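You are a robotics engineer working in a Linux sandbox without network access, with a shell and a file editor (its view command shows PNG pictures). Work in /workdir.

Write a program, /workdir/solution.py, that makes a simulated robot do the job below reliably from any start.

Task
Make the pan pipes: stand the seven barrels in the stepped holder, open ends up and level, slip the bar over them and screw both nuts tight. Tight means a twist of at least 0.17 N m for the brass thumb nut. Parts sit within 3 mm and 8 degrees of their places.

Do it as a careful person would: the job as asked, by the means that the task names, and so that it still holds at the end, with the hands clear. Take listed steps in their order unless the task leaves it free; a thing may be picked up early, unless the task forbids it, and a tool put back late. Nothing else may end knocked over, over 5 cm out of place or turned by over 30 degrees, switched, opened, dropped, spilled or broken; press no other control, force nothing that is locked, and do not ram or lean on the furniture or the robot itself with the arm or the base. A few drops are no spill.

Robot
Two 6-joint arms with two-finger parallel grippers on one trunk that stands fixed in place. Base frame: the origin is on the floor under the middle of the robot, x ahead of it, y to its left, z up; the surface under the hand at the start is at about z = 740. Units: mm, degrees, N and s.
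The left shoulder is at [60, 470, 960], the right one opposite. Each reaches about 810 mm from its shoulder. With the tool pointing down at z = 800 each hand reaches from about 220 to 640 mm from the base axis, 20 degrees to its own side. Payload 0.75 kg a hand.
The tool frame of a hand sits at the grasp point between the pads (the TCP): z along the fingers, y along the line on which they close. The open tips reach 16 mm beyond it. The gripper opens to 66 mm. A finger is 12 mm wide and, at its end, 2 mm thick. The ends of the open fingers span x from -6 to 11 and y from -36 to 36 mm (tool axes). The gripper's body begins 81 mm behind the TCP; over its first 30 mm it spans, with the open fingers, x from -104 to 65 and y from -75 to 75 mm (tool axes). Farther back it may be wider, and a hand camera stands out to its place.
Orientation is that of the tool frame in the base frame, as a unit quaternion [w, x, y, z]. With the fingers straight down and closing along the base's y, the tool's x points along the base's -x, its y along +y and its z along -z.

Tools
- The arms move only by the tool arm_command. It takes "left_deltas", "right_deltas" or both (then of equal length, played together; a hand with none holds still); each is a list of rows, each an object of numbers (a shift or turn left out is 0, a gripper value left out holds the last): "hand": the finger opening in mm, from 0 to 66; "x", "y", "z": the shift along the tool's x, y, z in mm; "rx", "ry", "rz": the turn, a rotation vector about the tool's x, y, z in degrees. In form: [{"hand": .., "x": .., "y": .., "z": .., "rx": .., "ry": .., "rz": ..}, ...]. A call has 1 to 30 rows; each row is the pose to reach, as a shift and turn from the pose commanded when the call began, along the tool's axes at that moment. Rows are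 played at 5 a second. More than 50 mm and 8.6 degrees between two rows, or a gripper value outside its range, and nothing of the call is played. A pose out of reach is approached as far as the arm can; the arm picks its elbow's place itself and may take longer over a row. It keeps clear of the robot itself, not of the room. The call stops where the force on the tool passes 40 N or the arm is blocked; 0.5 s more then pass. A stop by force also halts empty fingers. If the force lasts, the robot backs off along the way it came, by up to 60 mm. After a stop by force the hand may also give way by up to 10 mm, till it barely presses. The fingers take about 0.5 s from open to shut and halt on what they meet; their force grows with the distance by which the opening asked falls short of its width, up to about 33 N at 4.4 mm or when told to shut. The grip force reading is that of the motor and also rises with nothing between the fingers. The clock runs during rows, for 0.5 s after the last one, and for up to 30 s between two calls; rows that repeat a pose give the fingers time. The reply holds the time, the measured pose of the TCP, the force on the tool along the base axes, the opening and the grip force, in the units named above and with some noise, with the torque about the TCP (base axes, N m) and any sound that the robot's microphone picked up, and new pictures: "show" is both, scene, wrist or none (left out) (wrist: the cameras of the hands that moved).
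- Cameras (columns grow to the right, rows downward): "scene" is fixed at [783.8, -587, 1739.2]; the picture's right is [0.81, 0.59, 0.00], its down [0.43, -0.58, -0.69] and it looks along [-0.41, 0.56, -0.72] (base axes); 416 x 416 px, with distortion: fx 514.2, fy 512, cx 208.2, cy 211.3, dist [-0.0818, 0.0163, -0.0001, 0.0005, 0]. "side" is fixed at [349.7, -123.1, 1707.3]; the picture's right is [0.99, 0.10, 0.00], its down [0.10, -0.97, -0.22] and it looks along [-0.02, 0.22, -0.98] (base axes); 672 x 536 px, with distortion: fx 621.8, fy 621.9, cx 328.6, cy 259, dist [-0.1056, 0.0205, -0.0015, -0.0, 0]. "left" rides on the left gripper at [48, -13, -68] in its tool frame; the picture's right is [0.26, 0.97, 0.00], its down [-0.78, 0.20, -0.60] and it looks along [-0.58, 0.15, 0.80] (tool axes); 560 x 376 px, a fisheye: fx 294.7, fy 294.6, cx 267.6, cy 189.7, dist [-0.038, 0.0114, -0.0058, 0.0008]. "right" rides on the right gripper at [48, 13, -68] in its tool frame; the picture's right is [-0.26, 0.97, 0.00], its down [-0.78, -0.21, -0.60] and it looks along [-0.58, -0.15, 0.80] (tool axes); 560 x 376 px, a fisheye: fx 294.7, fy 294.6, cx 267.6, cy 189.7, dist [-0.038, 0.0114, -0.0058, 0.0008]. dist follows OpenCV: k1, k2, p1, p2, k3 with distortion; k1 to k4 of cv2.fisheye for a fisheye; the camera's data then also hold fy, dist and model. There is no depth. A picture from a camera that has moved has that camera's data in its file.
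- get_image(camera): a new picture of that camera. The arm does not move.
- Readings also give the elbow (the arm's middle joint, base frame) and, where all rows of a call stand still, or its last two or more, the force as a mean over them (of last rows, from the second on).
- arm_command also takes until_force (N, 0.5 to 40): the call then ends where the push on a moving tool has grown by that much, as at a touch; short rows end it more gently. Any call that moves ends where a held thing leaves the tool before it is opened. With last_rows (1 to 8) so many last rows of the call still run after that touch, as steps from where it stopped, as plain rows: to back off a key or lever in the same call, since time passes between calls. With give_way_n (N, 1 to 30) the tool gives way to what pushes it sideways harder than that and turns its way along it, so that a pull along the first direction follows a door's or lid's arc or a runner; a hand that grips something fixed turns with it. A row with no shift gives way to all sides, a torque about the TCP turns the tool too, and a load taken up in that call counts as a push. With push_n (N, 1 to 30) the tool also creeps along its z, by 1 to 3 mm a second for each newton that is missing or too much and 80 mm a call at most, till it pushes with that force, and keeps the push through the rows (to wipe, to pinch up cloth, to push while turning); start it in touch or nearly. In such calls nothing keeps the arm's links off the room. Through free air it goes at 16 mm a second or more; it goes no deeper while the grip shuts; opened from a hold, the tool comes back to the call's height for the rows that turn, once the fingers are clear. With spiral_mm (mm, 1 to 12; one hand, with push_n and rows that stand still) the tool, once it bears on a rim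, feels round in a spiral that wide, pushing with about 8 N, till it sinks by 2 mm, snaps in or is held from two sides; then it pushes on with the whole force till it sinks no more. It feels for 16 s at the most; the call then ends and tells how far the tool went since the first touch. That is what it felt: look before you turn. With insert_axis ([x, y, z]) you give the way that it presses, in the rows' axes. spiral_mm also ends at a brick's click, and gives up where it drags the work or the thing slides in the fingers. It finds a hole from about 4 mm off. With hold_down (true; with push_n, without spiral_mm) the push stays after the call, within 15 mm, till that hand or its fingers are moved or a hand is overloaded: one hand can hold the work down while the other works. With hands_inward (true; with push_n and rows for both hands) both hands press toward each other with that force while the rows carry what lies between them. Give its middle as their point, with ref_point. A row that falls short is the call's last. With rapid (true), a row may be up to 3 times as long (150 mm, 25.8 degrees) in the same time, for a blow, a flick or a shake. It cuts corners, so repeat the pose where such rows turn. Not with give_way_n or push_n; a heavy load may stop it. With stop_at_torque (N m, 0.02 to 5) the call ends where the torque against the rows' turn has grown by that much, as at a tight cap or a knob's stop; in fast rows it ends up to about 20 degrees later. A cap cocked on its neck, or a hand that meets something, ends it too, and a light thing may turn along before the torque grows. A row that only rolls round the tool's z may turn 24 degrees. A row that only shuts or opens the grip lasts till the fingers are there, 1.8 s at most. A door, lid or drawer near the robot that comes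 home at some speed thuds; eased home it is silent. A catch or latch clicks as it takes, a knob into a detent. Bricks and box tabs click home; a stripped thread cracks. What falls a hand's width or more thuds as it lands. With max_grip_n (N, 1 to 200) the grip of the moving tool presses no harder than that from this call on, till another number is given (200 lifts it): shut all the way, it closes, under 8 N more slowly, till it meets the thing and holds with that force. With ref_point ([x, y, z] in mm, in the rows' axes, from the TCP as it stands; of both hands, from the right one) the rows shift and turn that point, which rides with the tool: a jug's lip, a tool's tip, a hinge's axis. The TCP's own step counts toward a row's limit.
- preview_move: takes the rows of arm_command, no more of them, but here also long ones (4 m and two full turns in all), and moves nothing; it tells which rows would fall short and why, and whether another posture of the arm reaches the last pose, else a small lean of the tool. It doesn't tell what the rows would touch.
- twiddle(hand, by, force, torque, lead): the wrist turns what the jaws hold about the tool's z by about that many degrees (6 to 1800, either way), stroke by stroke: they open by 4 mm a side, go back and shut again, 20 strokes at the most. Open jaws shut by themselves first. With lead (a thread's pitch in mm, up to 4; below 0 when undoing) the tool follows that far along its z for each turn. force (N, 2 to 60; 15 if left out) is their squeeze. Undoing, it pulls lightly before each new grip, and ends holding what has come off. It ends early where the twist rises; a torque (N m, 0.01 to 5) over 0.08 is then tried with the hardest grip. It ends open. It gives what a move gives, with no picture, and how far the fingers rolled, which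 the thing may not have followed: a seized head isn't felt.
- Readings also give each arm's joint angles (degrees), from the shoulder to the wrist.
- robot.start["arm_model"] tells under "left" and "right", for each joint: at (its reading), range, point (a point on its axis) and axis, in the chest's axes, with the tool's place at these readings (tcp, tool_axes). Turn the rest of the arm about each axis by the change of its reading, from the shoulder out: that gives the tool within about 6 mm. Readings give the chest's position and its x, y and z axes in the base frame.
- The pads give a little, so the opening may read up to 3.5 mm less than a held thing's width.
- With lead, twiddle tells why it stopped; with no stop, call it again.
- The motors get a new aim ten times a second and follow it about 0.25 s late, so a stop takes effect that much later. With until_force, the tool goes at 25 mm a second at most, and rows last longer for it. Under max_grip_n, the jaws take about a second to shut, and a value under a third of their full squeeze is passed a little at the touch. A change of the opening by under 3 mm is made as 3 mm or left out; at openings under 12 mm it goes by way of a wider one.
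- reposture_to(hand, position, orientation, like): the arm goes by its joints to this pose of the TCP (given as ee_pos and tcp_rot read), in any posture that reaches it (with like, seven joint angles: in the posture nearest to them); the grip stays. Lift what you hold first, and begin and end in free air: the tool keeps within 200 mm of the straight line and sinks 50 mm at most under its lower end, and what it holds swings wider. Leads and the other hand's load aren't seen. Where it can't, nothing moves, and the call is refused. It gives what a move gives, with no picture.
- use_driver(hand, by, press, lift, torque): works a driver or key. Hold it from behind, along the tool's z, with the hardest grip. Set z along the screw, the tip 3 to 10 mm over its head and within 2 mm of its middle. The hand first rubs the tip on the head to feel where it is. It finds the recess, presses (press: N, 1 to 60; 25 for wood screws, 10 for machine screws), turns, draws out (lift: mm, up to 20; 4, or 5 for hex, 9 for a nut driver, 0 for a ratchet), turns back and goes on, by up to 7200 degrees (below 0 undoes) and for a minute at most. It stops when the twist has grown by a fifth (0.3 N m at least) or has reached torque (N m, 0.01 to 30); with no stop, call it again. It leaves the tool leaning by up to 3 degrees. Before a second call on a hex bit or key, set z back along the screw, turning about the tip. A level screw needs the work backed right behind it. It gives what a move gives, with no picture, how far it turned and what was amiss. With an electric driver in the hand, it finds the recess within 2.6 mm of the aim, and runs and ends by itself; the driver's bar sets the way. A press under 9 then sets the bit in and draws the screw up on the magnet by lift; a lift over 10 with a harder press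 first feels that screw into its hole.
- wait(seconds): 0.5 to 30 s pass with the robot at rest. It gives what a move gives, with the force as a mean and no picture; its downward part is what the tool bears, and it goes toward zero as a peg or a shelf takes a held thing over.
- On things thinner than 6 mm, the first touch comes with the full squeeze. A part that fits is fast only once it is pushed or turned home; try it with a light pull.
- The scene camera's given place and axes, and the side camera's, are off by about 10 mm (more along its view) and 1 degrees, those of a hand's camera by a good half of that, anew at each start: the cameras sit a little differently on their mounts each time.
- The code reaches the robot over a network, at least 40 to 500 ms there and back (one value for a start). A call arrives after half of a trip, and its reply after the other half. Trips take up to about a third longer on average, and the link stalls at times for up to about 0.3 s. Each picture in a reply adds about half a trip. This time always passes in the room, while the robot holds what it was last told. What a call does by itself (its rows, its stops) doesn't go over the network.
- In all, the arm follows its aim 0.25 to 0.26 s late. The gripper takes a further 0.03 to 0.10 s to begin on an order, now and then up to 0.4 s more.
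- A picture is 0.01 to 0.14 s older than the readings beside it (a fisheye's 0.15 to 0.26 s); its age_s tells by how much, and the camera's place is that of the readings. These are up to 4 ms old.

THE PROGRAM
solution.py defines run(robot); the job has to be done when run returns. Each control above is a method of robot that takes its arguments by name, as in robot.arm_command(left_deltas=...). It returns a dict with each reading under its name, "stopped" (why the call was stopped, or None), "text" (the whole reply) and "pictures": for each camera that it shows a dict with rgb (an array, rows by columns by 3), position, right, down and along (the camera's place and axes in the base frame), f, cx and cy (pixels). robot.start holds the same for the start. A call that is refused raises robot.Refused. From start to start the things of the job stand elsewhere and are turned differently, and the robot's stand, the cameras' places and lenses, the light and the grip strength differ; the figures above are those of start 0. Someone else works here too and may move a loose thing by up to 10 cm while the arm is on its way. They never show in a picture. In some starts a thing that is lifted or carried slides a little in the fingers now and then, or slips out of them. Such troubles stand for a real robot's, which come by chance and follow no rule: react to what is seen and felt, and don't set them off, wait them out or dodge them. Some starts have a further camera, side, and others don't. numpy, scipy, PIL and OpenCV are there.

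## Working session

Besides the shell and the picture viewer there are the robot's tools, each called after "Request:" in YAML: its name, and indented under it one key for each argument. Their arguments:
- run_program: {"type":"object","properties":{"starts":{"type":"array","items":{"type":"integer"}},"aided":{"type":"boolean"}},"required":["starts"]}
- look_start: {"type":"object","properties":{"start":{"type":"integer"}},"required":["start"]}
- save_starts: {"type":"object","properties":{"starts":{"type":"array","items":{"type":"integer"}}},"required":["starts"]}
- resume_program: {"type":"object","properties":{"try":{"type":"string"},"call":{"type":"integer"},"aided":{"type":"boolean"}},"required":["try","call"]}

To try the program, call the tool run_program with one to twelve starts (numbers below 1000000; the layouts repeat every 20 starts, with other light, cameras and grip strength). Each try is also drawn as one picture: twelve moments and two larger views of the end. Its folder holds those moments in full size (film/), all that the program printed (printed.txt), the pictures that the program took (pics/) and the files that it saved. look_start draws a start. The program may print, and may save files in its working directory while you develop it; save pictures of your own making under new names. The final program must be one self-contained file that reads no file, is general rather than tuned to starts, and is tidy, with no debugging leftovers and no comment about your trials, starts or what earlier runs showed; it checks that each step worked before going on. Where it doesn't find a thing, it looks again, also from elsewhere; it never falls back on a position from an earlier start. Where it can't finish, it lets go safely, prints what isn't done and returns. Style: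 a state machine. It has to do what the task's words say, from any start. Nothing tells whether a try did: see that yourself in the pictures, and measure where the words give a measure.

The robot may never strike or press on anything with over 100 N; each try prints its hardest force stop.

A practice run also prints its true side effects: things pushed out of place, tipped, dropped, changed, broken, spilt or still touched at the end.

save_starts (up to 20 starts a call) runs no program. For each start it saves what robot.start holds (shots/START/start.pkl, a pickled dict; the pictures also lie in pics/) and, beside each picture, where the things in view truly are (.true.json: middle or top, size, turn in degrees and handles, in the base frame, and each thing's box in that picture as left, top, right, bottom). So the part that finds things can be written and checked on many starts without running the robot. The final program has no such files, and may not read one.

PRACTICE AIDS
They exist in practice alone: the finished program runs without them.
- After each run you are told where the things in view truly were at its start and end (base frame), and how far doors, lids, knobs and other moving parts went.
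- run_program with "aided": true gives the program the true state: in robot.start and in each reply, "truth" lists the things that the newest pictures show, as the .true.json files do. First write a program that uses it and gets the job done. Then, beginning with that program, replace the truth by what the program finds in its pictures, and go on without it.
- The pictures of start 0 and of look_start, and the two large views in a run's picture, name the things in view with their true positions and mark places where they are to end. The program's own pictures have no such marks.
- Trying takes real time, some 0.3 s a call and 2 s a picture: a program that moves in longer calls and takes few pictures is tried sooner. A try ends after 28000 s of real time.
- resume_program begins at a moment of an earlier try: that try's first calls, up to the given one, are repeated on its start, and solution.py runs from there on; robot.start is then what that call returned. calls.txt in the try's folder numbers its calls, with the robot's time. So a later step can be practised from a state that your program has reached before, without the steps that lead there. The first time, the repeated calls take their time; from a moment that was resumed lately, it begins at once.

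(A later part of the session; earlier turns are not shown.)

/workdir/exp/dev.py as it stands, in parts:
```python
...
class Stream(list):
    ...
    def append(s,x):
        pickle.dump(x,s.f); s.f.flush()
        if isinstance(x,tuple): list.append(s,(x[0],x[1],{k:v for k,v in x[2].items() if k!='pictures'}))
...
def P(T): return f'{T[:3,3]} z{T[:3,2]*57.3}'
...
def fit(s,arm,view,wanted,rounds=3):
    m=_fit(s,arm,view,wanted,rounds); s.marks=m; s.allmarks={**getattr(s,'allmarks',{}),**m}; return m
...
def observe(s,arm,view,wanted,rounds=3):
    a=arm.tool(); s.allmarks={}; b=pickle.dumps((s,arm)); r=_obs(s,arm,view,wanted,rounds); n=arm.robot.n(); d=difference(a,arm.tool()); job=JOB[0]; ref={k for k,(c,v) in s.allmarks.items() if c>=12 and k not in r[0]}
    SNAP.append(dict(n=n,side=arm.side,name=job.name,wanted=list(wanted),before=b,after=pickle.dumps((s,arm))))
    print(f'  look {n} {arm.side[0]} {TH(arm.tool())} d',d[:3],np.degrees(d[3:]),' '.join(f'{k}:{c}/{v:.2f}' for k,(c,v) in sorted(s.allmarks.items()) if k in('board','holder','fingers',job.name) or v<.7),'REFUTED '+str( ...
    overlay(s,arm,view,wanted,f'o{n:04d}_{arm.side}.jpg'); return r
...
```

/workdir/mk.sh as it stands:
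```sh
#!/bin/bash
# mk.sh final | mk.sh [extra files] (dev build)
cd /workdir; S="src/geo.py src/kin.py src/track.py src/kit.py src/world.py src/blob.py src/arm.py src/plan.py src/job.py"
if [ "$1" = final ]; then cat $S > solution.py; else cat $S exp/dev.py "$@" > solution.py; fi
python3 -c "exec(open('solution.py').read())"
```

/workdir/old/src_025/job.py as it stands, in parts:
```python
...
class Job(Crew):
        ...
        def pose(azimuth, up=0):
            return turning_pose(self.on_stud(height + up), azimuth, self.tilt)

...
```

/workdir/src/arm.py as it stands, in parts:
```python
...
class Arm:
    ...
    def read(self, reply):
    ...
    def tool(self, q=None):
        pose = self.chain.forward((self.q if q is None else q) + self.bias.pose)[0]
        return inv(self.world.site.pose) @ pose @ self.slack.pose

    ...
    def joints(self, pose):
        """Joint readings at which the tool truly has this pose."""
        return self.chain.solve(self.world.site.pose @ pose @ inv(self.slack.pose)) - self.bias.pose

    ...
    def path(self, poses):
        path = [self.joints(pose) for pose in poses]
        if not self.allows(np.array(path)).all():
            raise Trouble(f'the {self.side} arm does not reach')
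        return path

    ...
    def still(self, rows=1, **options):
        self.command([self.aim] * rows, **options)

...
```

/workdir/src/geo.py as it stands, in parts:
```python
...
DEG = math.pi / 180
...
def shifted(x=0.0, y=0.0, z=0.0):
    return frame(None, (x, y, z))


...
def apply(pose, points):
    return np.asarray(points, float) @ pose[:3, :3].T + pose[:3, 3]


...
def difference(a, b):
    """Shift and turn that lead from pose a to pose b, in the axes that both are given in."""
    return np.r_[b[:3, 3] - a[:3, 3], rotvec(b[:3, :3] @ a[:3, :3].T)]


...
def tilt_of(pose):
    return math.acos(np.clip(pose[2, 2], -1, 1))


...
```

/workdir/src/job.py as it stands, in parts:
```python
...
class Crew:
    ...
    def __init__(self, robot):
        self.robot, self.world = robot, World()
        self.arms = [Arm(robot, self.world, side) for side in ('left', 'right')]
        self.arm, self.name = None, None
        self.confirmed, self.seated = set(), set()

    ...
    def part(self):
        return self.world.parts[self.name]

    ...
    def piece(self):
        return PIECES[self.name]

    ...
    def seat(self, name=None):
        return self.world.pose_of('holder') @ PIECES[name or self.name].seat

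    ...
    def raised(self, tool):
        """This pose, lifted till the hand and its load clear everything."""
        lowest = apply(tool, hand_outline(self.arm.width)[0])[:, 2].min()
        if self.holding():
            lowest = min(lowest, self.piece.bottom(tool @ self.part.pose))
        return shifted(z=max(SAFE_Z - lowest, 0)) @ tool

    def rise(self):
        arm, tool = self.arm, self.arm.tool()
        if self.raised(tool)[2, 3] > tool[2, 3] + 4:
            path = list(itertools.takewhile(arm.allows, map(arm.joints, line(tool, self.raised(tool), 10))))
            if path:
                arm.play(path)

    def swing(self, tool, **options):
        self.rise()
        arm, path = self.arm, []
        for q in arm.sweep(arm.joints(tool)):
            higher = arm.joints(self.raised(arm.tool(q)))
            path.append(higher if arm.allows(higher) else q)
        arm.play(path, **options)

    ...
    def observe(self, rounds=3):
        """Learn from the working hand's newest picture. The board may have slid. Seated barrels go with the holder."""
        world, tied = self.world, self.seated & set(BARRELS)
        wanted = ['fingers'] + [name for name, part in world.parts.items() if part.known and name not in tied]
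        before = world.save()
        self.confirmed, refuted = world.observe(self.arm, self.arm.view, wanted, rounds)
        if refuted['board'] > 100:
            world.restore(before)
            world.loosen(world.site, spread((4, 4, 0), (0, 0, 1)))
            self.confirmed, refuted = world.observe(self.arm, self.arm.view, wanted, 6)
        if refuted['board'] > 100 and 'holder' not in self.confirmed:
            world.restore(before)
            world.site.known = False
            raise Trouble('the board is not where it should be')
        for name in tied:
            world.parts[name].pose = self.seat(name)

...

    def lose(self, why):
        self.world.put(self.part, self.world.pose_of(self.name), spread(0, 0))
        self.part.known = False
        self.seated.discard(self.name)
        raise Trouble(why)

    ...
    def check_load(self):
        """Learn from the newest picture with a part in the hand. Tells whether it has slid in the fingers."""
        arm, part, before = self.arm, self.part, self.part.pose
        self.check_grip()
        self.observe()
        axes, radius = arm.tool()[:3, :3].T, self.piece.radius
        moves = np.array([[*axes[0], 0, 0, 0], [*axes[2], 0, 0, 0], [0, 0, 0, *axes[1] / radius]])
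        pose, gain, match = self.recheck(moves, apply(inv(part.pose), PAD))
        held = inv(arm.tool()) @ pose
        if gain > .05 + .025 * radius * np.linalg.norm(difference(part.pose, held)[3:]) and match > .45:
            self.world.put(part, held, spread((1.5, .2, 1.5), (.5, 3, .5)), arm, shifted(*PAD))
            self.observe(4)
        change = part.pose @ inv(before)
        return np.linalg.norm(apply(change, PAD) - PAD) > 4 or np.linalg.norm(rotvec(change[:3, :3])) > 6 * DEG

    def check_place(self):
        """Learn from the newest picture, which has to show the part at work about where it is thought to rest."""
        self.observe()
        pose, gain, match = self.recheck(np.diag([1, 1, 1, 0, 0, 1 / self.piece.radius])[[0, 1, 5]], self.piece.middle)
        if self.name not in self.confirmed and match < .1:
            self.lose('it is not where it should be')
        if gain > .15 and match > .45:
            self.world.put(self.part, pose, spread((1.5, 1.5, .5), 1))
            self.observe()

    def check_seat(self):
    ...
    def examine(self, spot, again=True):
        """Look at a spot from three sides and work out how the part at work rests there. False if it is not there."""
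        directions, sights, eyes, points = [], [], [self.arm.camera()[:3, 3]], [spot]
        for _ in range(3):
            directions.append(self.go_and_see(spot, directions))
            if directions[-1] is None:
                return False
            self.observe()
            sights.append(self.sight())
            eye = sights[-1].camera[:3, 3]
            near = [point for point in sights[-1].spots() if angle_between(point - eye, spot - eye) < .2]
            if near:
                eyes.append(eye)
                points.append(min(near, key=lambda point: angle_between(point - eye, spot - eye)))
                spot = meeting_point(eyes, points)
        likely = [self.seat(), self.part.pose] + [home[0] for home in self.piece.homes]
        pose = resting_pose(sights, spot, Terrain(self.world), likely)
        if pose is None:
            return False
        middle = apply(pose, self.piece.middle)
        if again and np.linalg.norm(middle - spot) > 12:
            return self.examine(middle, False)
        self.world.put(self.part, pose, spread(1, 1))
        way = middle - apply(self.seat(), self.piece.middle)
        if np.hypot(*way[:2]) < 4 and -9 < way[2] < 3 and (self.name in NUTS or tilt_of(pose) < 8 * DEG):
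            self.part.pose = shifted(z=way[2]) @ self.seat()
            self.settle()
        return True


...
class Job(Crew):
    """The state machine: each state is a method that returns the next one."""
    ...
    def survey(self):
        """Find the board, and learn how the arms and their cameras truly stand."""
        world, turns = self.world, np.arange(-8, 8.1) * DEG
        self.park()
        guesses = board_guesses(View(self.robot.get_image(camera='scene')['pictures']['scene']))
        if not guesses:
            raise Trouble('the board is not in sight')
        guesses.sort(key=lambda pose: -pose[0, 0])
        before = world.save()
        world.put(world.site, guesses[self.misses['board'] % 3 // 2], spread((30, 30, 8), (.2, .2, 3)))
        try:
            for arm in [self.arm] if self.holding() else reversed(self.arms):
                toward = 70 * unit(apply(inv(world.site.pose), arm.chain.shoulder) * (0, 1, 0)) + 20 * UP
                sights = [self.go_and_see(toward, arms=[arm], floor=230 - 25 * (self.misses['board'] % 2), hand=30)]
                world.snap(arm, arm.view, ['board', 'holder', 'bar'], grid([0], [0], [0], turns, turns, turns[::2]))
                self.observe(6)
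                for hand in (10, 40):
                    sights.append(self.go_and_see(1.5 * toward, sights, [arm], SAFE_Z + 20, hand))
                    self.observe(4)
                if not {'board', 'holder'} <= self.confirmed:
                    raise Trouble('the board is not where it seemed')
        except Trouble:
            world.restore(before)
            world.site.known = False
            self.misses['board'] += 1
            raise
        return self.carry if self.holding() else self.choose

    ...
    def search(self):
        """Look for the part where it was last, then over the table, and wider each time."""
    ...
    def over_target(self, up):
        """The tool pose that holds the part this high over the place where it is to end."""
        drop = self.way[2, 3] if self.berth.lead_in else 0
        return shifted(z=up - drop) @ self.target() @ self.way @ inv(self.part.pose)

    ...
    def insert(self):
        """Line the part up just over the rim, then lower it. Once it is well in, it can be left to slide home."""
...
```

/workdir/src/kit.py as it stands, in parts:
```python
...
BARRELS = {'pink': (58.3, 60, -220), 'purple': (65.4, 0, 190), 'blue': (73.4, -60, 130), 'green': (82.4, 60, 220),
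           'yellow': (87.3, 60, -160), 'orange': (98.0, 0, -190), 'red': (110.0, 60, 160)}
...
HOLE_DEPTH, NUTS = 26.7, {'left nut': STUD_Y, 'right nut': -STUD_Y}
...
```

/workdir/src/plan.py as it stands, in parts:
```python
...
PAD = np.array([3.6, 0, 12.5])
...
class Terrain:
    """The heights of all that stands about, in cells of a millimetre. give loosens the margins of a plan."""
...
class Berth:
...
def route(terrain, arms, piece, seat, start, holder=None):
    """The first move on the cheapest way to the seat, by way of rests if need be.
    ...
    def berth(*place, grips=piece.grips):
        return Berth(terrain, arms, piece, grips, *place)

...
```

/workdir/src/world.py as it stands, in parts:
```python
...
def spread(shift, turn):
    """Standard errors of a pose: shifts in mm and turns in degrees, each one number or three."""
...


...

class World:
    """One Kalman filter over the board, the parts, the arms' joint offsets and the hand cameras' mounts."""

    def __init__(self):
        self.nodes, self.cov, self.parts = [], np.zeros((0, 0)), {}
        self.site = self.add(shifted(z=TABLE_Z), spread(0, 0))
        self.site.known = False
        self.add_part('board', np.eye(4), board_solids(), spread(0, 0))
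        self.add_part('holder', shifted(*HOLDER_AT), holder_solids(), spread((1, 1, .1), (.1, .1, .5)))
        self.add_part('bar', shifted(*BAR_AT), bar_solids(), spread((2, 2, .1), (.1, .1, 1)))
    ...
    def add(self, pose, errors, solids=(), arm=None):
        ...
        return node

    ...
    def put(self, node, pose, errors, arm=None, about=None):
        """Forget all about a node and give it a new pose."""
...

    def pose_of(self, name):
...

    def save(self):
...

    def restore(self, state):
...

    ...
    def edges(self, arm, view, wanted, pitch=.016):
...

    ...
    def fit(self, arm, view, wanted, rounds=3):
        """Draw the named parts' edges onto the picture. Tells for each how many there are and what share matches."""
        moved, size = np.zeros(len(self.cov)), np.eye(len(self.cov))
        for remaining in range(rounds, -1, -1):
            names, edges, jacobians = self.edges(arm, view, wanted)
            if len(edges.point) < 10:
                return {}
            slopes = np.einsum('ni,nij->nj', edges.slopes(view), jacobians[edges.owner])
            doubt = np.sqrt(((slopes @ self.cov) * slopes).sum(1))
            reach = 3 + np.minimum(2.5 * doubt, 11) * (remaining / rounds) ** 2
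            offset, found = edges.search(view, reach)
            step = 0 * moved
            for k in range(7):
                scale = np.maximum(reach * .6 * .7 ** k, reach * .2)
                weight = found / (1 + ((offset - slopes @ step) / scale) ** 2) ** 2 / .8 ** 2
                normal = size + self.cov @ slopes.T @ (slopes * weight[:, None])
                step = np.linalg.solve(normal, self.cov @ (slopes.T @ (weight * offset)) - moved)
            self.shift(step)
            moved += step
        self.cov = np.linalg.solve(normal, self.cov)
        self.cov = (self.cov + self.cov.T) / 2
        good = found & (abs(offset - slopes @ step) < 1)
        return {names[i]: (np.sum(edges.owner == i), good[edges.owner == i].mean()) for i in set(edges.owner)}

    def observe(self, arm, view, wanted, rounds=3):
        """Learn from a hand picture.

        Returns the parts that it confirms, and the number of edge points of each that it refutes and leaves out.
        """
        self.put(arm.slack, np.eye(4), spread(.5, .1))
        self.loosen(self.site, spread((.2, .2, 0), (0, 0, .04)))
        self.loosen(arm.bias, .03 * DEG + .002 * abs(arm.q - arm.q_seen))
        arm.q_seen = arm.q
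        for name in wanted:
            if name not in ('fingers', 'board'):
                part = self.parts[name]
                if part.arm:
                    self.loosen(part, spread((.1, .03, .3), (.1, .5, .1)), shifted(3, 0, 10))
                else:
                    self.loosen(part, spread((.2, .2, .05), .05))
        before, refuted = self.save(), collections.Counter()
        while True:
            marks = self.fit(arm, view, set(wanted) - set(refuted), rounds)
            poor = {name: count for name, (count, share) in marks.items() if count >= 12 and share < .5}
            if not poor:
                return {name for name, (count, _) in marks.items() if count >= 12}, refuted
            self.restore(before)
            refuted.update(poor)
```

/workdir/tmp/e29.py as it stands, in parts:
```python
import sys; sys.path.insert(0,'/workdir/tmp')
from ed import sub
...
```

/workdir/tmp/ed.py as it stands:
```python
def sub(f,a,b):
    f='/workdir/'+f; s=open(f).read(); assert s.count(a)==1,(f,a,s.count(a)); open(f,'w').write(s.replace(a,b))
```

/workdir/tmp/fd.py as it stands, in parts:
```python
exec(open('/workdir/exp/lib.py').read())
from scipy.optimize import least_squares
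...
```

View /workdir/v/a.png

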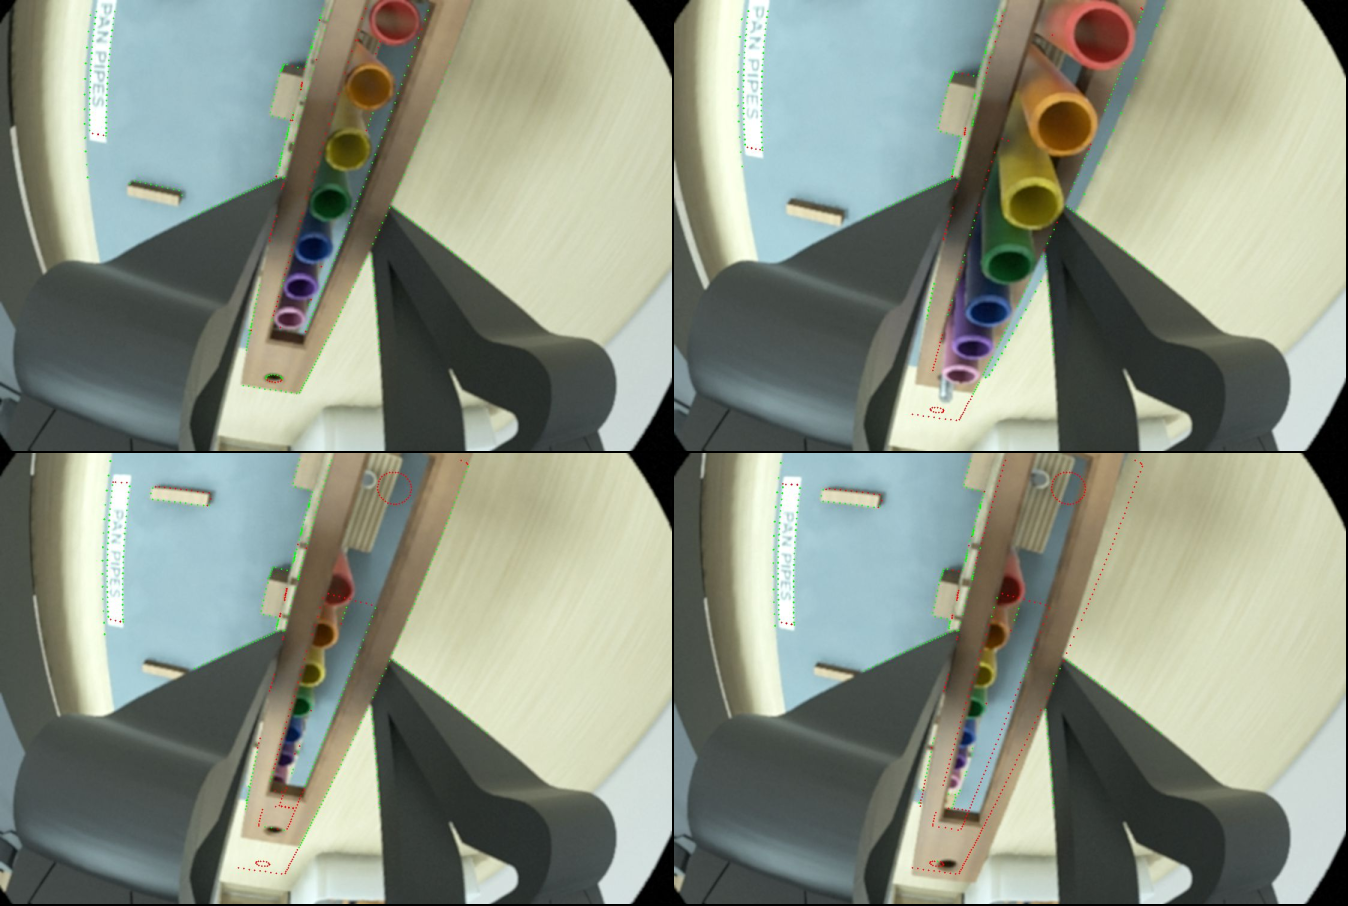

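```bash
cd /workdir && for r in runs/02[6-9]_*; do echo "# $r"; awk '/== pick bar/,/== search left nut/' $r/printed.txt | grep -A1 '^  look' | grep -v '^--' | sed -n 's/^  look \([0-9]*\).*\(bar:[0-9]*\/[0-9.]*\).*est-true \(.*\) tilt.*/\1 \2 \3/p; s/^ *recheck bar gain \([0-9.]*\) match \([0-9.-]*\) d \(\[[^]]*\]\).*/(g\1 m\2 \3)/p' | head -10 | tr -s ' ' | tr '\n' ' ' | cut -c1-420; echo; done; grep -h 'bar:' runs/029_start{2,12,11,14,18}/printed.txt | grep -o 'bar:[0-9]*/[0-9.]*' | awk -F'[:/]' '$2>=12{print int($3*10)}' | sort -n | uniq -c
```

```text
# runs/026_start1

# runs/026_start10
209 bar:216/0.71 [-0. -0. 0.1] (g0.006 m0.90 [ 0. -1. 0.]) 216 bar:212/0.77 [0.3 0.9 0.4] (g0.001 m0.75 [-0. -1. -0.]) 220 bar:179/0.74 [0.2 0.5 0.4] (g0.001 m0.76 [-0. -0. 0.]) 232 bar:133/0.79 [-0. 0.8 1.1] (g0.000 m0.59 [0. 0. 0.]) 234 bar:121/0.87 [0. 0.8 1.4] (g0.000 m0.58 [0. 0. 0.]) 

# runs/026_start11
194 bar:221/0.74 [-0.1 -0. -0. ] (g0.001 m0.91 [0. 1. 0.]) 201 bar:212/0.79 [-0.4 1.5 0.7] (g0.000 m0.74 [0. 0. 0.]) 207 bar:179/0.78 [0.2 2. 1.4] (g0.001 m0.74 [-0. 2. 0.1]) 215 bar:147/0.74 [-0.4 1.3 1.2] (g0.003 m0.59 [0. 1.5 0. ]) 217 bar:143/0.77 [-0.4 1.3 1.5] (g0.000 m0.52 [0. 0. 0.]) 

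# runs/026_start17
216 bar:225/0.74 [ 0. -0. -0.3] (g0.000 m0.91 [0. 0.5 0. ]) 224 bar:175/0.70 [ 0.1 -0.5 -0.8] (g0.003 m0.86 [ 0. 2. -0.]) 231 bar:165/0.64 [-0.3 -0.4 -0.9] (g0.008 m0.81 [0. 1. 0.5]) 241 bar:87/0.52 [-0. -0.5 -0.3] (g0.001 m0.56 [-0. -1. 0.]) 243 bar:114/0.88 [0. 1.1 0.8] (g0.000 m0.55 [0. 0. 0.]) 

# runs/026_start2
263 bar:224/0.58 [ 0. -0.4 -0. ] (g0.007 m0.89 [-0. 0.5 0. ]) 271 bar:203/0.70 [ 0.2 -0.8 0.2] (g0.004 m0.77 [-0. 0.5 -0.1]) 276 bar:205/0.61 [-0.2 -0.8 0.7] (g0.006 m0.64 [-0. -2.9 0.7]) 283 bar:139/0.71 [ 0.2 -0.7 0.8] (g0.002 m0.53 [ 0. 1.9 -0.5]) 285 bar:147/0.66 [0.4 0. 0.7] (g0.000 m0.52 [0. 0. 0.]) 

# runs/026_start9
198 bar:210/0.66 [ 0.1 -0.3 0. ] (g0.000 m0.91 [0. 0. 0.]) 205 bar:197/0.65 [ 0.4 -1.1 0.6] (g0.002 m0.76 [ 0. 1. -0.5]) 212 bar:156/0.81 [-0.2 -0.5 -0.2] (g0.002 m0.68 [0. 2.5 0. ]) 219 bar:85/0.66 [ 0. -0.3 0.2] (g0.000 m0.50 [0. 0. 0.]) 221 bar:102/0.73 [-0.2 0.2 0.7] (g0.000 m0.58 [0. 0. 0.]) 

# runs/027_start1
211 bar:245/0.79 [-0.1 0. -0.1] (g0.009 m0.91 [0. 1.5 0. ]) 220 bar:222/0.68 [-0.1 -0.5 -0.1] (g0.000 m0.81 [0. 0. 0.]) 224 bar:184/0.70 [-0.6 -0.8 -0.2] (g0.004 m0.75 [-0. 2.5 -0.2]) 237 bar:98/0.60 [ 0.1 -0.9 0.7] (g0.002 m0.54 [ 0. -2. 0.1]) 239 bar:152/0.78 [0.2 0.4 1.2] (g0.000 m0.57 [ 0. 0. -0.5]) 

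# runs/027_start12
254 bar:240/0.75 [ 0.1 -0.4 0. ] (g0.007 m0.90 [0.5 0.5 0. ]) 262 bar:195/0.70 [ 0.3 -0.3 0.1] (g0.007 m0.72 [ 0. 1.9 -0.7]) 268 bar:160/0.70 [ 0.3 -0. -0.1] (g0.002 m0.71 [-0. 0.9 -0.3]) 278 bar:122/0.75 [ 0.3 -0.9 0.4] (g0.007 m0.52 [-0. 2.4 -0.8]) 280 bar:171/0.87 [-0.4 -0.9 0.6] (g0.002 m0.54 [ 0. 0. -0.5]) 

# runs/027_start13
218 bar:231/0.81 [ 0.1 -0.3 0.1] (g0.001 m0.91 [0. 0.5 0. ]) 226 bar:226/0.78 [0.1 0.3 0.5] (g0.000 m0.75 [0. 0. 0.]) 234 bar:165/0.76 [-0.3 -0.1 0.7] (g0.001 m0.67 [ 0. -2. 0.1]) 240 bar:119/0.76 [-0.4 0. 0.3] (g0.009 m0.52 [ 0. -0.5 -0.5]) 242 bar:141/0.87 [-0.5 -0.1 0.8] (g0.007 m0.58 [ 0. 0. -1.]) 

# runs/027_start16
196 bar:203/0.76 [ 0. -0.1 -0.1] (g0.000 m0.90 [ 0. -0. 0.]) 203 bar:189/0.69 [-0.4 -1.6 0.7] (g0.007 m0.77 [0. 1. 0.]) 210 bar:165/0.76 [ 0.4 -1.2 0.1] (g0.001 m0.74 [-0. 1.5 0. ]) 215 bar:102/0.76 [-0.2 -1. 0.4] (g0.004 m0.55 [ 0. -1. -0.]) 217 bar:103/0.83 [-0.4 -0.6 0.8] (g0.003 m0.58 [ 0. 0. -0.5]) 

# runs/027_start19
206 bar:239/0.86 [ 0. 0. -0.1] (g0.000 m0.90 [0. 0. 0.]) 213 bar:261/0.78 [0.6 1.1 0.7] (g0.005 m0.71 [-0. -2. 0.]) 217 bar:201/0.74 [-0. 2. 0.7] (g0.002 m0.74 [0. 0. 0.]) 225 bar:151/0.69 [-0.2 1.6 1.2] (g0.000 m0.52 [-0. 2. 0.]) 227 bar:168/0.86 [0.1 1.1 1.7] (g0.002 m0.49 [0. 0. 1.5]) 

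# runs/027_start2
220 bar:228/0.61 [ 0.1 -0.3 0. ] (g0.000 m0.89 [0. 0. 0.]) 228 bar:193/0.72 [ 0.7 -0.6 -0. ] (g0.007 m0.80 [ 0. 1.5 -0.4]) 234 bar:172/0.59 [-0.1 -0.1 0.3] (g0.004 m0.71 [-0. 0.8 -0.7]) 242 bar:127/0.57 [ 0.1 -0.8 0.5] (g0.010 m0.55 [-0.1 4.4 0.8]) 244 bar:137/0.64 [ 0.2 -0.3 0.7] (g0.002 m0.52 [ 0. 0. -0.5]) 

# runs/028_start2

# runs/029_start11
201 bar:219/0.74 [-0.1 -0.1 -0.1] (g0.006 m0.89 [0. 0. 0.]) 208 bar:226/0.73 [-0.7 0.3 0.7] (g0.000 m0.73 [0. 0. 0.]) 212 bar:184/0.74 [-0.1 1. 1.1] (g0.000 m0.73 [-0. 1. 0.]) 217 bar:132/0.84 [0.2 0.8 1.1] (g0.000 m0.59 [0. 0. 0.]) 219 bar:122/0.89 [0. 0.9 1.4] (g0.002 m0.56 [0. 0. 0.5]) 

# runs/029_start12
227 bar:241/0.73 [ 0.1 -0.1 0. ] (g0.002 m0.91 [0.5 0. 0. ]) 234 bar:194/0.75 [ 0.7 -0.5 0.3] (g0.009 m0.71 [-0. 0.5 -0.2]) 238 bar:163/0.68 [-0.4 0.1 0.4] (g0.000 m0.70 [0. 0. 0.]) 246 bar:125/0.74 [ 0. -0.2 0.6] (g0.006 m0.52 [-0. 2.8 -1. ]) 248 bar:131/0.81 [0.3 0.5 0.4] (g0.004 m0.57 [0. 0. 0.5]) 

# runs/029_start14
223 bar:224/0.75 [ 0.1 -0.3 0. ] (g0.001 m0.91 [0. 0.5 0. ]) 230 bar:196/0.79 [ 0. -1.3 0.6] (g0.001 m0.79 [-0. 1. -0.1]) 235 bar:179/0.80 [-0.1 -1.1 0.9] (g0.000 m0.74 [-0. 0.5 -0.1]) 244 bar:128/0.75 [-0.1 -1.2 0.6] (g0.001 m0.58 [ 0. 2. -0.2]) 246 bar:113/0.84 [ 0.4 -0.8 0.7] (g0.000 m0.62 [0. 0. 0.]) 

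# runs/029_start18
218 bar:220/0.82 [-0.1 -0. -0.1] (g0.008 m0.89 [0.5 0.5 0. ]) 225 bar:158/0.78 [-0.4 0.1 0.9] (g0.005 m0.75 [-0. -2. 0.5]) 229 bar:129/0.75 [-0.1 -0.2 0.5] (g0.011 m0.79 [0. 1. 0.5]) 239 bar:61/0.61 [-0.1 0.2 0.6] (g0.029 m0.64 [-0. 2. 2.]) 241 bar:149/0.89 [-0.4 0.9 1.5] (g0.008 m0.57 [0. 0. 1.]) 

# runs/029_start2
237 bar:232/0.63 [ 0.1 -0.4 0.1] (g0.002 m0.89 [0.5 0.5 0. ]) 244 bar:207/0.68 [ 0.9 -0.1 0.3] (g0.002 m0.76 [ 0. -1.9 0.5]) 248 bar:191/0.60 [ 0.4 -0.6 0.5] (g0.004 m0.70 [ 0. -1. 0.2]) 255 bar:127/0.69 [ 0.2 -0.4 0.7] (g0.003 m0.53 [-0. -0.4 0.6]) 257 bar:121/0.70 [ 0.2 -0.3 0.7] (g0.005 m0.53 [0. 0. 1.5]) 

# runs/029_start3
230 bar:231/0.87 [-0. 0. -0.1] (g0.000 m0.90 [0. 0. 0.]) 236 bar:220/0.81 [0.4 1.2 0.7] (g0.002 m0.71 [ 0. -2. 1.]) 240 bar:218/0.79 [-0.1 1.3 0.4] (g0.006 m0.77 [-0.1 3.5 1. ]) 252 bar:123/0.76 [-0.5 1.6 1. ] (g0.088 m0.48 [ 0.7 -39. 0.1]) 252 bar:192/0.60 [ 0.1 -38.2 1. ] 254 bar:302/0.55 [ 0.3 -38.9 0.4] 

     22 5
     88 6
     14 7
      9 8
      1 9
```

```bash
cd /workdir && for r in runs/0*; do awk -v r=$r '/^== /{s=$0} /left the tool|slipped out|slid in the/ && !/!stopped/ && s !~ /stroke/ {print r, "|", s, "|", substr($0,1,70)}' $r/printed.txt; done | cut -c6-170; cat > tmp/slips.py <<'EOF'
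exec(open('/workdir/exp/lib.py').read())
import glob
for d in sorted(glob.glob('/workdir/runs/02[79]_*')):
    out=[]
    for l in open(d+'/printed.txt'):
        if 'recheck' in l and 'hand' in l:
            n=l.split()[1] if 'nut' not in l else ' '.join(l.split()[1:3]); h=l.split('hand')[1].replace('[',' ').replace(']',' ').split(); h=np.array(h,float)
            if out and out[-1][0]==n: out[-1][1].append(h)
            else: out.append((n,[h]))
    print(d[-11:],' '.join(f"{n.split()[0]}:{np.ptp(np.array(h)[:,:3],axis=0).max():.1f}/{np.ptp(np.unwrap(np.array(h)[:,3],period=360)):.0f}" for n,h in out))
EOF
python3 tmp/slips.py
```

```text
025_start3 | == carry left nut call 283 t 775 real 752 | left nut: stopped in row 5 (right hand): the held thing left the tool;
025_start3 | == carry left nut call 284 t 778 real 753 | left nut: it slipped out
025_start4 | == insert right nut call 515 t 1227 real 1190 | right nut: it slid in the fingers
026_start1 | == carry yellow call 364 t 799 real 716 | yellow: it slid in the fingers
026_start1 | == insert yellow call 569 t 1151 real 1118 | yellow: it slid in the fingers
026_start1 | == insert yellow call 578 t 1170 real 1141 | yellow: it slid in the fingers
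026_start1 | == insert yellow call 586 t 1186 real 1161 | yellow: it slid in the fingers
026_start1 | == insert yellow call 654 t 1320 real 1335 | yellow: it slid in the fingers
026_start2 | == insert left nut call 328 t 790 real 662 | left nut: it slid in the fingers
026_start2 | == insert left nut call 537 t 1139 real 1215 | left nut: it slid in the fingers
027_start12 | == carry left nut call 309 t 726 real 663 | left nut: stopped in row 11 (left hand): the held thing left the tool;
027_start12 | == carry left nut call 310 t 734 real 679 | left nut: it slipped out
027_start12 | == carry left nut call 339 t 844 real 756 | left nut: it slid in the fingers
027_start12 | == carry right nut call 746 t 2084 real 1897 | right nut: stopped in row 8 (right hand): the held thing left the tool
027_start12 | == carry right nut call 748 t 2088 real 1902 | right nut: it slipped out
/027_start1 red:0.2/1 orange:0.1/0 yellow:0.2/0 green:0.1/0 blue:0.1/0 purple:0.0/0 pink:0.1/0 bar:0.3/0 left:0.2/0 right:0.1/0
027_start12 red:0.1/0 orange:0.1/1 yellow:0.3/1 green:0.1/0 blue:0.2/0 purple:0.1/0 pink:0.1/0 bar:0.1/0 left:2.9/62 right:2.6/48
027_start13 red:0.2/0 orange:0.1/0 yellow:0.1/0 green:0.2/0 blue:0.1/0 purple:0.1/0 pink:0.1/0 bar:0.3/1 left:0.3/0 right:0.2/1
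027_start16 red:0.1/0 orange:0.1/0 yellow:0.2/0 green:0.1/0 blue:0.1/0 purple:0.0/0 pink:0.1/0 bar:0.3/0 left:0.0/0 right:0.2/2
027_start19 red:0.2/0 orange:0.1/0 yellow:0.1/0 green:0.2/0 blue:0.2/0 purple:0.4/0 pink:0.3/0 bar:0.4/1 left:0.1/1 right:0.2/0
/027_start2 red:0.0/0 orange:0.1/0 yellow:0.2/0 green:0.1/0 blue:0.1/0 purple:0.0/0 pink:0.2/0 bar:0.2/0 left:0.6/0 right:0.1/1
029_start11 red:0.1/0 orange:0.0/0 yellow:0.1/0 green:0.2/0 blue:0.1/0 purple:0.2/0 pink:0.2/0 bar:0.6/0 left:0.2/0 right:0.2/1
029_start12 red:0.0/0 orange:0.0/0 yellow:0.2/0 green:0.1/0 blue:0.1/0 purple:0.1/0 pink:0.2/0 bar:0.2/0 left:0.1/1 right:0.2/1
029_start14 red:0.1/0 orange:0.1/0 yellow:0.1/0 green:0.2/0 blue:0.2/0 purple:0.1/0 pink:0.5/0 bar:0.3/0 left:0.1/0 right:0.3/1
029_start18 red:0.2/1 orange:0.4/0 yellow:0.1/0 green:0.1/0 blue:0.1/0 purple:0.1/0 pink:0.1/0 bar:0.1/0 left:0.1/1 right:0.2/1
/029_start2 red:0.1/0 orange:0.1/0 yellow:0.1/0 green:0.1/0 blue:0.0/0 purple:0.1/0 pink:0.2/0 bar:0.1/0 left:0.4/0 right:0.2/1
/029_start3 red:0.4/0 orange:0.1/0 yellow:0.2/0 green:0.1/0 blue:0.1/0 purple:0.1/0 pink:0.2/0 bar:40.3/0 left:0.1/0 right:0.1/0
```

```bash
cd /workdir && grep -B9 -A4 'left nut: stopped in row 11\|right nut: stopped in row 8' runs/027_start12/printed.txt | cut -c1-230; grep -B8 -A2 'left nut: stopped in row 5' runs/025_start3/printed.txt | cut -c1-230; echo; grep -A6 '== pick left nut\|== pick right nut' runs/029_start12/printed.txt | cut -c1-200
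```

```text
  look 298 r th30 az75 d [-0.4 -0.2 -0.2] [ 0. -0.  0.] board:250/0.94 fingers:132/1.00 holder:50/0.96  
      resting 2.3s spot [-62.1 194.6  52.7] [-12.7 240.1  28.7] z[-23.5 -40.7 -32.7] match 0.82 holes 0.024 stray 0.02
== pick left nut call 298 t 684 real 623
  look 302 l th15 az60 d [0.2 0.3 0.2] [ 0.1  0.  -0.1] board:141/0.91 fingers:116/0.97  | est-true [-1.6 -2.9  6.7] tilt 125/0
      recheck left nut gain 0.309 match 0.84 d [3. 0. 0.] 109.3deg [-12.7 240.1  28.7] z[-23.5 -40.7 -32.7]
  look 302 l th15 az60 d [ 0. -0. -0.] [ 0. -0. -0.] board:136/0.95 fingers:116/0.97  | est-true [ 1.4 -2.9  6.7] tilt 125/0
      descend 307 0.9 (-0.6 -0.6 14) (0.6 -1.1 5|2) (1.1 -1.4 1|2) (-0.8 -0.4 0|-2)
== carry left nut call 309 t 726 real 663
   !stopped 310 stopped in row 11 (left hand): the held thing left the tool; the commanded pose is now the measured one
left nut: stopped in row 11 (left hand): the held thing left the tool; the commanded pose is now the measured one
== recover left nut call 310 t 734 real 679
== carry left nut call 310 t 734 real 679
left nut: it slipped out
== recover left nut call 310 t 734 real 679
--
  look 736 r th30 az-14 d [-0.1  0.2  0.7] [-0.  0.  0.] board:208/0.98 fingers:132/0.98 holder:45/0.80  
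  look 737 r th-15 az-90 d [ 0.2  0.1 -0.7] [-0.1  0.1 -0.1] board:405/0.95 fingers:131/1.00 holder:8/0.12  
      resting 1.5s spot [ 45.7 -88.3 120.7] [ 46.2 -87.7 111.8] z[-8.  -0.8 56.7] match 0.91 holes 0.023 stray 0.04
== pick right nut call 737 t 2058 real 1880
  look 740 r th-18 az-174 d [-0.4 -0.  -0.2] [-0.2 -0.   0.1] board:412/0.92 fingers:134/0.81 holder:4/0.00 right nut:86/0.81  | est-true [0.5 0.4 1.4] tilt 8/0
      recheck right nut gain 0.007 match 0.94 d [-0.5  0.   0. ] 16.5deg [ 46.4 -87.6 113.5] z[-7.5 -0.7 56.8]
      descend 744 0.6 (-0.7 -0.7 12) (0.5 0.7 3|1) (0.8 1.5 1|-0) (-0.4 -0.4 1|-1)
== carry right nut call 746 t 2084 real 1897
   !stopped 748 stopped in row 8 (right hand): the held thing left the tool; the commanded pose is now the measured one
right nut: stopped in row 8 (right hand): the held thing left the tool; the commanded pose is now the measured one
== recover right nut call 748 t 2088 real 1902
== carry right nut call 748 t 2088 real 1902
right nut: it slipped out
== recover right nut call 748 t 2088 real 1902
  look 272 l th29 az-75 d [-0.4  0.4 -0.5] [-0.  -0.   0.1] board:251/0.94 fingers:121/0.93 holder:5/0.60  
      resting 1.2s spot [ -62.5 -291.5   10.7] pose [ -62.5 -293.5    0. ] z[ 0.   0.  57.3] match 0.71
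== pick left nut call 272 t 743 real 732
  look 277 r th-31 az75 d [ 0.3 -0.3 -0.6] [-0.1  0.  -0. ] board:26/0.92 fingers:117/0.92 left nut:108/0.88  | est-true [ 0.2  0.  -0.1] tilt 0/0
      recheck left nut gain 0.002 match 0.77 d [0.  0.5 0. ] 0.0deg [ -62.8 -294.    -0.1] z[-0.  -0.  57.3]
      descend 281 ok (0.0 -2.4 12) (-1.4 -2.2 2|2) (-2.3 -2.9 1|3) (0.6 0.7 1|1)
== carry left nut call 283 t 775 real 752
   !stopped 284 stopped in row 5 (right hand): the held thing left the tool; the commanded pose is now the measured one
left nut: stopped in row 5 (right hand): the held thing left the tool; the commanded pose is now the measured one
== recover left nut call 284 t 778 real 753
== carry left nut call 284 t 778 real 753

== pick left nut call 255 t 560 real 468
  look 259 l th-0 az-0 d [-0.4  0.2  0.4] [-0.  -0.   0.2] board:238/0.95 fingers:116/0.95 left nut:79/1.00  | est-true [-0.5 -0.1  0.9] tilt 1/0
      recheck left nut gain 0.008 match 0.87 d [0.5 0.  0. ] 0.0deg [-70.5 199.9  11.9] z[-0.5 -0.1 57.3]
      descend 262 1.1 (-0.5 -1.0 16) (-1.1 0.1 9|2) (-0.7 0.9 -1|2)
== carry left nut call 264 t 584 real 483
  look 266 l th-1 az45 d [ 0.3 -0.2 -0.4] [-0.  -0.  -0.2] board:204/0.98 fingers:89/1.00 holder:27/0.78 left nut:90/0.87  | est-true [-0.2 -0.8  0.4] tilt 1/1
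      recheck left nut gain 0.007 match 0.91 d [ 0. -0. -0.] 6.2deg hand [-0.1  0.1  4.2] 0.6
--
== pick right nut call 432 t 1090 real 1016
  look 435 r th-10 az-0 d [ 0.1 -0.6  0.4] [-0.   0.1  0.1] board:164/0.99 fingers:136/1.00 right nut:91/1.00  | est-true [ 0.2 -0.1  0.4] tilt 0/0
      recheck right nut gain 0.004 match 0.84 d [0.5 0.  0. ] 0.0deg [ -89.8 -240.1   11.4] z[-0.1  0.  57.3]
      descend 438 1.4 (-0.6 0.0 16) (-0.4 0.2 9|2) (-1.2 -0.7 -0|2)
== carry right nut call 440 t 1114 real 1041
  look 442 r th-10 az-106 d [-0.2  0.3 -1. ] [ 0.  -0.1 -0. ] board:327/0.94 fingers:111/0.99 holder:18/0.00 right nut:105/0.59 REFUTED {'holder'} | est-true [ 0.4  1.1 -0.4] tilt 1/1
      recheck right nut gain 0.018 match 0.84 d [ 0. -0.  0.] 20.6deg hand [-0.9 -0.1  4.4] 10.1
```

```bash
cd /workdir && cat > tmp/ref.py <<'EOF'
import glob,re,numpy as np
for d in sorted(glob.glob('/workdir/runs/02[79]_*')):
    st=None
    for l in open(d+'/printed.txt'):
        if l.startswith('== '): st=l.split(' call')[0][3:]
        if l.startswith('  look') and st:
            name=st.split(' ',1)[1]
            for nm in (name,'board'):
                m=re.search(r'(?:^| )'+nm+r':(\d+)/([0-9.]+)',l)
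                if m and int(m[1])>=12 and float(m[2])<.5 and not(d.endswith('029_start3') and int(l.split()[1])>252):
                    print(d[-11:],l.split()[1],st,nm,m[1],m[2],'%.0f'%(int(m[1])*(.5-float(m[2]))),l.split('est-true')[-1].strip()[:40])
EOF
python3 tmp/ref.py
```

```text
027_start12 289 pick left nut left nut 75 0.00 38 [-55.7 -37.6   0. ] tilt 0/0
027_start12 319 pick left nut left nut 24 0.38 3 [-2.3  0.1 -1. ] tilt 90/90
027_start12 343 carry left nut left nut 55 0.18 18 [-0.   0.2 -1.6] tilt 1/2
027_start12 774 insert right nut right nut 144 0.48 3 [0.8 1.5 0.2] tilt 1/13
027_start16 86 insert yellow yellow 22 0.45 1 [ 0.1  1.3 -0.8] tilt 0/0
027_start16 163 insert purple purple 32 0.44 2 [ 0.4 -0.4 -0.8] tilt 2/2
/027_start2 669 pick right nut right nut 75 0.47 2 [-0.1 -0.6 -0.7] tilt 9/0
029_start18 131 insert green green 16 0.44 1 [-0.4  0.4  0.1] tilt 1/1
/029_start2 397 tighten left nut left nut 81 0.48 2 [-0.2 -0.7  0.3] tilt 0/0
```

```bash
cd /workdir && cat > tmp/e30.py <<'EOF'
import sys; sys.path.insert(0,'/workdir/tmp')
from ed import sub
A='src/arm.py'; J='src/job.py'; P='src/plan.py'; W='src/world.py'
sub(W,'''class World:
''','''class Marks(dict):
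    """For each part that a picture shows: the number of its edge points, and the share of them that match."""

    def share(self, name):
        return self.get(name, (0, 0))[1]

    def confirm(self, name):
        return self.share(name) >= .5

    def refute(self, name):
        count, share = self.get(name, (0, 0))
        return count * (.5 - share) > 10


class World:
''')
sub(W,'''"""Draw the named parts' edges onto the picture. Tells for each how many there are and what share matches."""''','''"""Draw the named parts' edges onto the picture, and mark how well they fit."""''')
sub(W,'''                return {}
''','''                return Marks()
''')
sub(W,'''        return {names[i]: (np.sum(edges.owner == i), good[edges.owner == i].mean()) for i in set(edges.owner)}
''','''        counts = np.bincount(edges.owner)
        return Marks((names[i], (counts[i], good[edges.owner == i].mean())) for i in np.flatnonzero(counts >= 12))
''')
sub(W,'''        """Learn from a hand picture.

        Returns the parts that it confirms, and the number of edge points of each that it refutes and leaves out.
        """
''','''        """Learn from a hand picture, leaving out the parts that it doesn't confirm. Returns the marks of all."""
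''')
sub(W,'''        before, refuted = self.save(), collections.Counter()
        while True:
            marks = self.fit(arm, view, set(wanted) - set(refuted), rounds)
            poor = {name: count for name, (count, share) in marks.items() if count >= 12 and share < .5}
            if not poor:
                return {name for name, (count, _) in marks.items() if count >= 12}, refuted
            self.restore(before)
            refuted.update(poor)
''','''        before, left_out = self.save(), {}
        while True:
            marks = self.fit(arm, view, set(wanted) - set(left_out), rounds)
            poor = {name: mark for name, mark in marks.items() if not marks.confirm(name)}
            if not poor:
                return Marks({**marks, **left_out})
            self.restore(before)
            left_out.update(poor)
''')
sub(J,"self.confirmed, self.seated = set(), set()","self.marks, self.seated = Marks(), set()")
sub(J,'''        self.confirmed, refuted = world.observe(self.arm, self.arm.view, wanted, rounds)
        if refuted['board'] > 100:
''','''        self.marks = world.observe(self.arm, self.arm.view, wanted, rounds)
        if self.marks.refute('board'):
''')
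sub(J,'''            self.confirmed, refuted = world.observe(self.arm, self.arm.view, wanted, 6)
        if refuted['board'] > 100 and 'holder' not in self.confirmed:
''','''            self.marks = world.observe(self.arm, self.arm.view, wanted, 6)
        if self.marks.refute('board') and not self.marks.confirm('holder'):
''')
sub(J,'''    def lose(self, why):
''','''    def reconsider(self, sure, *placing):
        """Try the part at work in another pose. That is kept if its edges fit better or, where sure, no worse."""
        before, marks = self.world.save(), self.marks
        self.world.put(self.part, *placing)
        self.observe(4)
        if self.marks.share(self.name) < marks.share(self.name) + (-.05 if sure else .1):
            self.world.restore(before)
            self.marks = marks

    def lose(self, why):
''')
sub(J,'''        if gain > .05 + .025 * radius * np.linalg.norm(difference(part.pose, held)[3:]) and match > .45:
            self.world.put(part, held, spread((1.5, .2, 1.5), (.5, 3, .5)), arm, shifted(*PAD))
            self.observe(4)
''','''        if gain > .05 and match > .4:
            sure = gain > .1 + .025 * radius * np.linalg.norm(difference(part.pose, held)[3:])
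            self.reconsider(sure, held, spread((2, .2, 2), (.5, 3, .5)), arm, shifted(*PAD))
''')
sub(J,'''        if self.name not in self.confirmed and match < .1:
            self.lose('it is not where it should be')
        if gain > .15 and match > .45:
            self.world.put(self.part, pose, spread((1.5, 1.5, .5), 1))
            self.observe()
''','''        if gain > .05 and match > .4:
            self.reconsider(gain > .15, pose, spread((1.5, 1.5, .5), 1))
        if self.marks.refute(self.name) or match < .1 and not self.marks.confirm(self.name):
            self.lose('it is not where it should be')
''')
sub(J,'''        if self.name not in self.confirmed and match < .1:
            self.lose('it is not in its seat')
''','''        if self.marks.refute(self.name) or match < .1 and not self.marks.confirm(self.name):
            self.lose('it is not in its seat')
''')
sub(J,"if not {'board', 'holder'} <= self.confirmed:","if not (self.marks.confirm('board') and self.marks.confirm('holder')):")
sub(J,'''        self.world.put(self.part, pose, spread(1, 1))
        way = middle - apply(self.seat(), self.piece.middle)
''','''        self.world.put(self.part, pose, spread(1.5, 1.5))
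        self.observe(4)
        if self.marks.refute(self.name):
            self.part.known = False
            return False
        way = middle - apply(self.seat(), self.piece.middle)
''')
sub('exp/dev.py',"if c>=12 and k not in r[0]}","if not r.confirm(k)}")
EOF
python3 tmp/e30.py && ./mk.sh && grep -n "confirmed\|refuted" src/*.py; grep -n "^  look" runs/029_start3/printed.txt | sed -n 1,3p | cut -c1-200
```

```text
2:  look 0 l th-1 az-0 d [0. 0. 0.] [0. 0. 0.] fingers:118/1.00  
3:  look 0 r th-1 az0 d [0. 0. 0.] [0. 0. 0.] fingers:118/1.00  
5:  look 4 r th-1 az65 d [ 15.  -30.8   1.5] [4.7 3.2 1.2] board:341/0.93 fingers:110/0.93 holder:111/0.96 orange:39/0.59  
```

```bash
cd /workdir && python3 - <<'EOF'
import sys; sys.path.insert(0,'/workdir/tmp')
from ed import sub
J='src/job.py'
sub(J,'''        way = middle - apply(self.seat(), self.piece.middle)
        if np.hypot(*way[:2]) < 4 and -9 < way[2] < 3 and (self.name in NUTS or tilt_of(pose) < 8 * DEG):
''','''        way = apply(self.part.pose, self.piece.middle) - apply(self.seat(), self.piece.middle)
        if np.hypot(*way[:2]) < 4 and -9 < way[2] < 3 and (self.name in NUTS or tilt_of(self.part.pose) < 8 * DEG):
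''')
EOF
cat > exp/x_drop.py <<'EOF'


_carry=Job.carry; DONE=set(); DROPS={}
def carry(s):
    if not DROPS:
        rng=np.random.default_rng(int(abs(s.robot.start['left_ee_pos'][0])*10+abs(s.robot.start['right_ee_pos'][1])*100)+SEED)
        for n in rng.choice(list(BARRELS),NB,replace=False): DROPS[str(n)]=rng.uniform(.05,1)
        DROPS['bar']=rng.uniform(.05,1); print('DROPS',DROPS)
    if s.name in DROPS and s.name not in DONE:
        DONE.add(s.name); f=DROPS[s.name]
        _,_,s.berth,s.way=route(Terrain(s.world,give=1.5),s.arms,s.piece,s.seat(),s.part.pose,s.arm)
        goal=s.arm.joints(s.raised(s.over_target(s.berth.lead_in+30))); s.rise()
        s.swing(s.arm.tool(s.arm.q+(goal-s.arm.q)*f))
        s.arm.still(3,hand=s.piece.width+12); s.arm.still(3,hand=0); s.robot.wait(seconds=2)
        o=s.robot.get_image(camera='scene'); key='brown bar' if s.name=='bar' else s.name+' felt'
        print('DROPPED',s.name,'%.2f'%f,P(s.world.pose_of(s.name)),[(t['centre'],t['tilt'],t.get('yaw')) for t in o.get('truth') or [] if key in t['name']])
    return _carry(s)
carry.__name__='carry'; Job.carry=carry
_choose=Job.choose
def choose(s):
    st=_choose(s)
    return s.leave if s.name in NUTS else st
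Job.choose=choose
SEED=0; NB=2; CAP=2200
EOF
./mk.sh exp/x_drop.py
```

```text
(no output)
```

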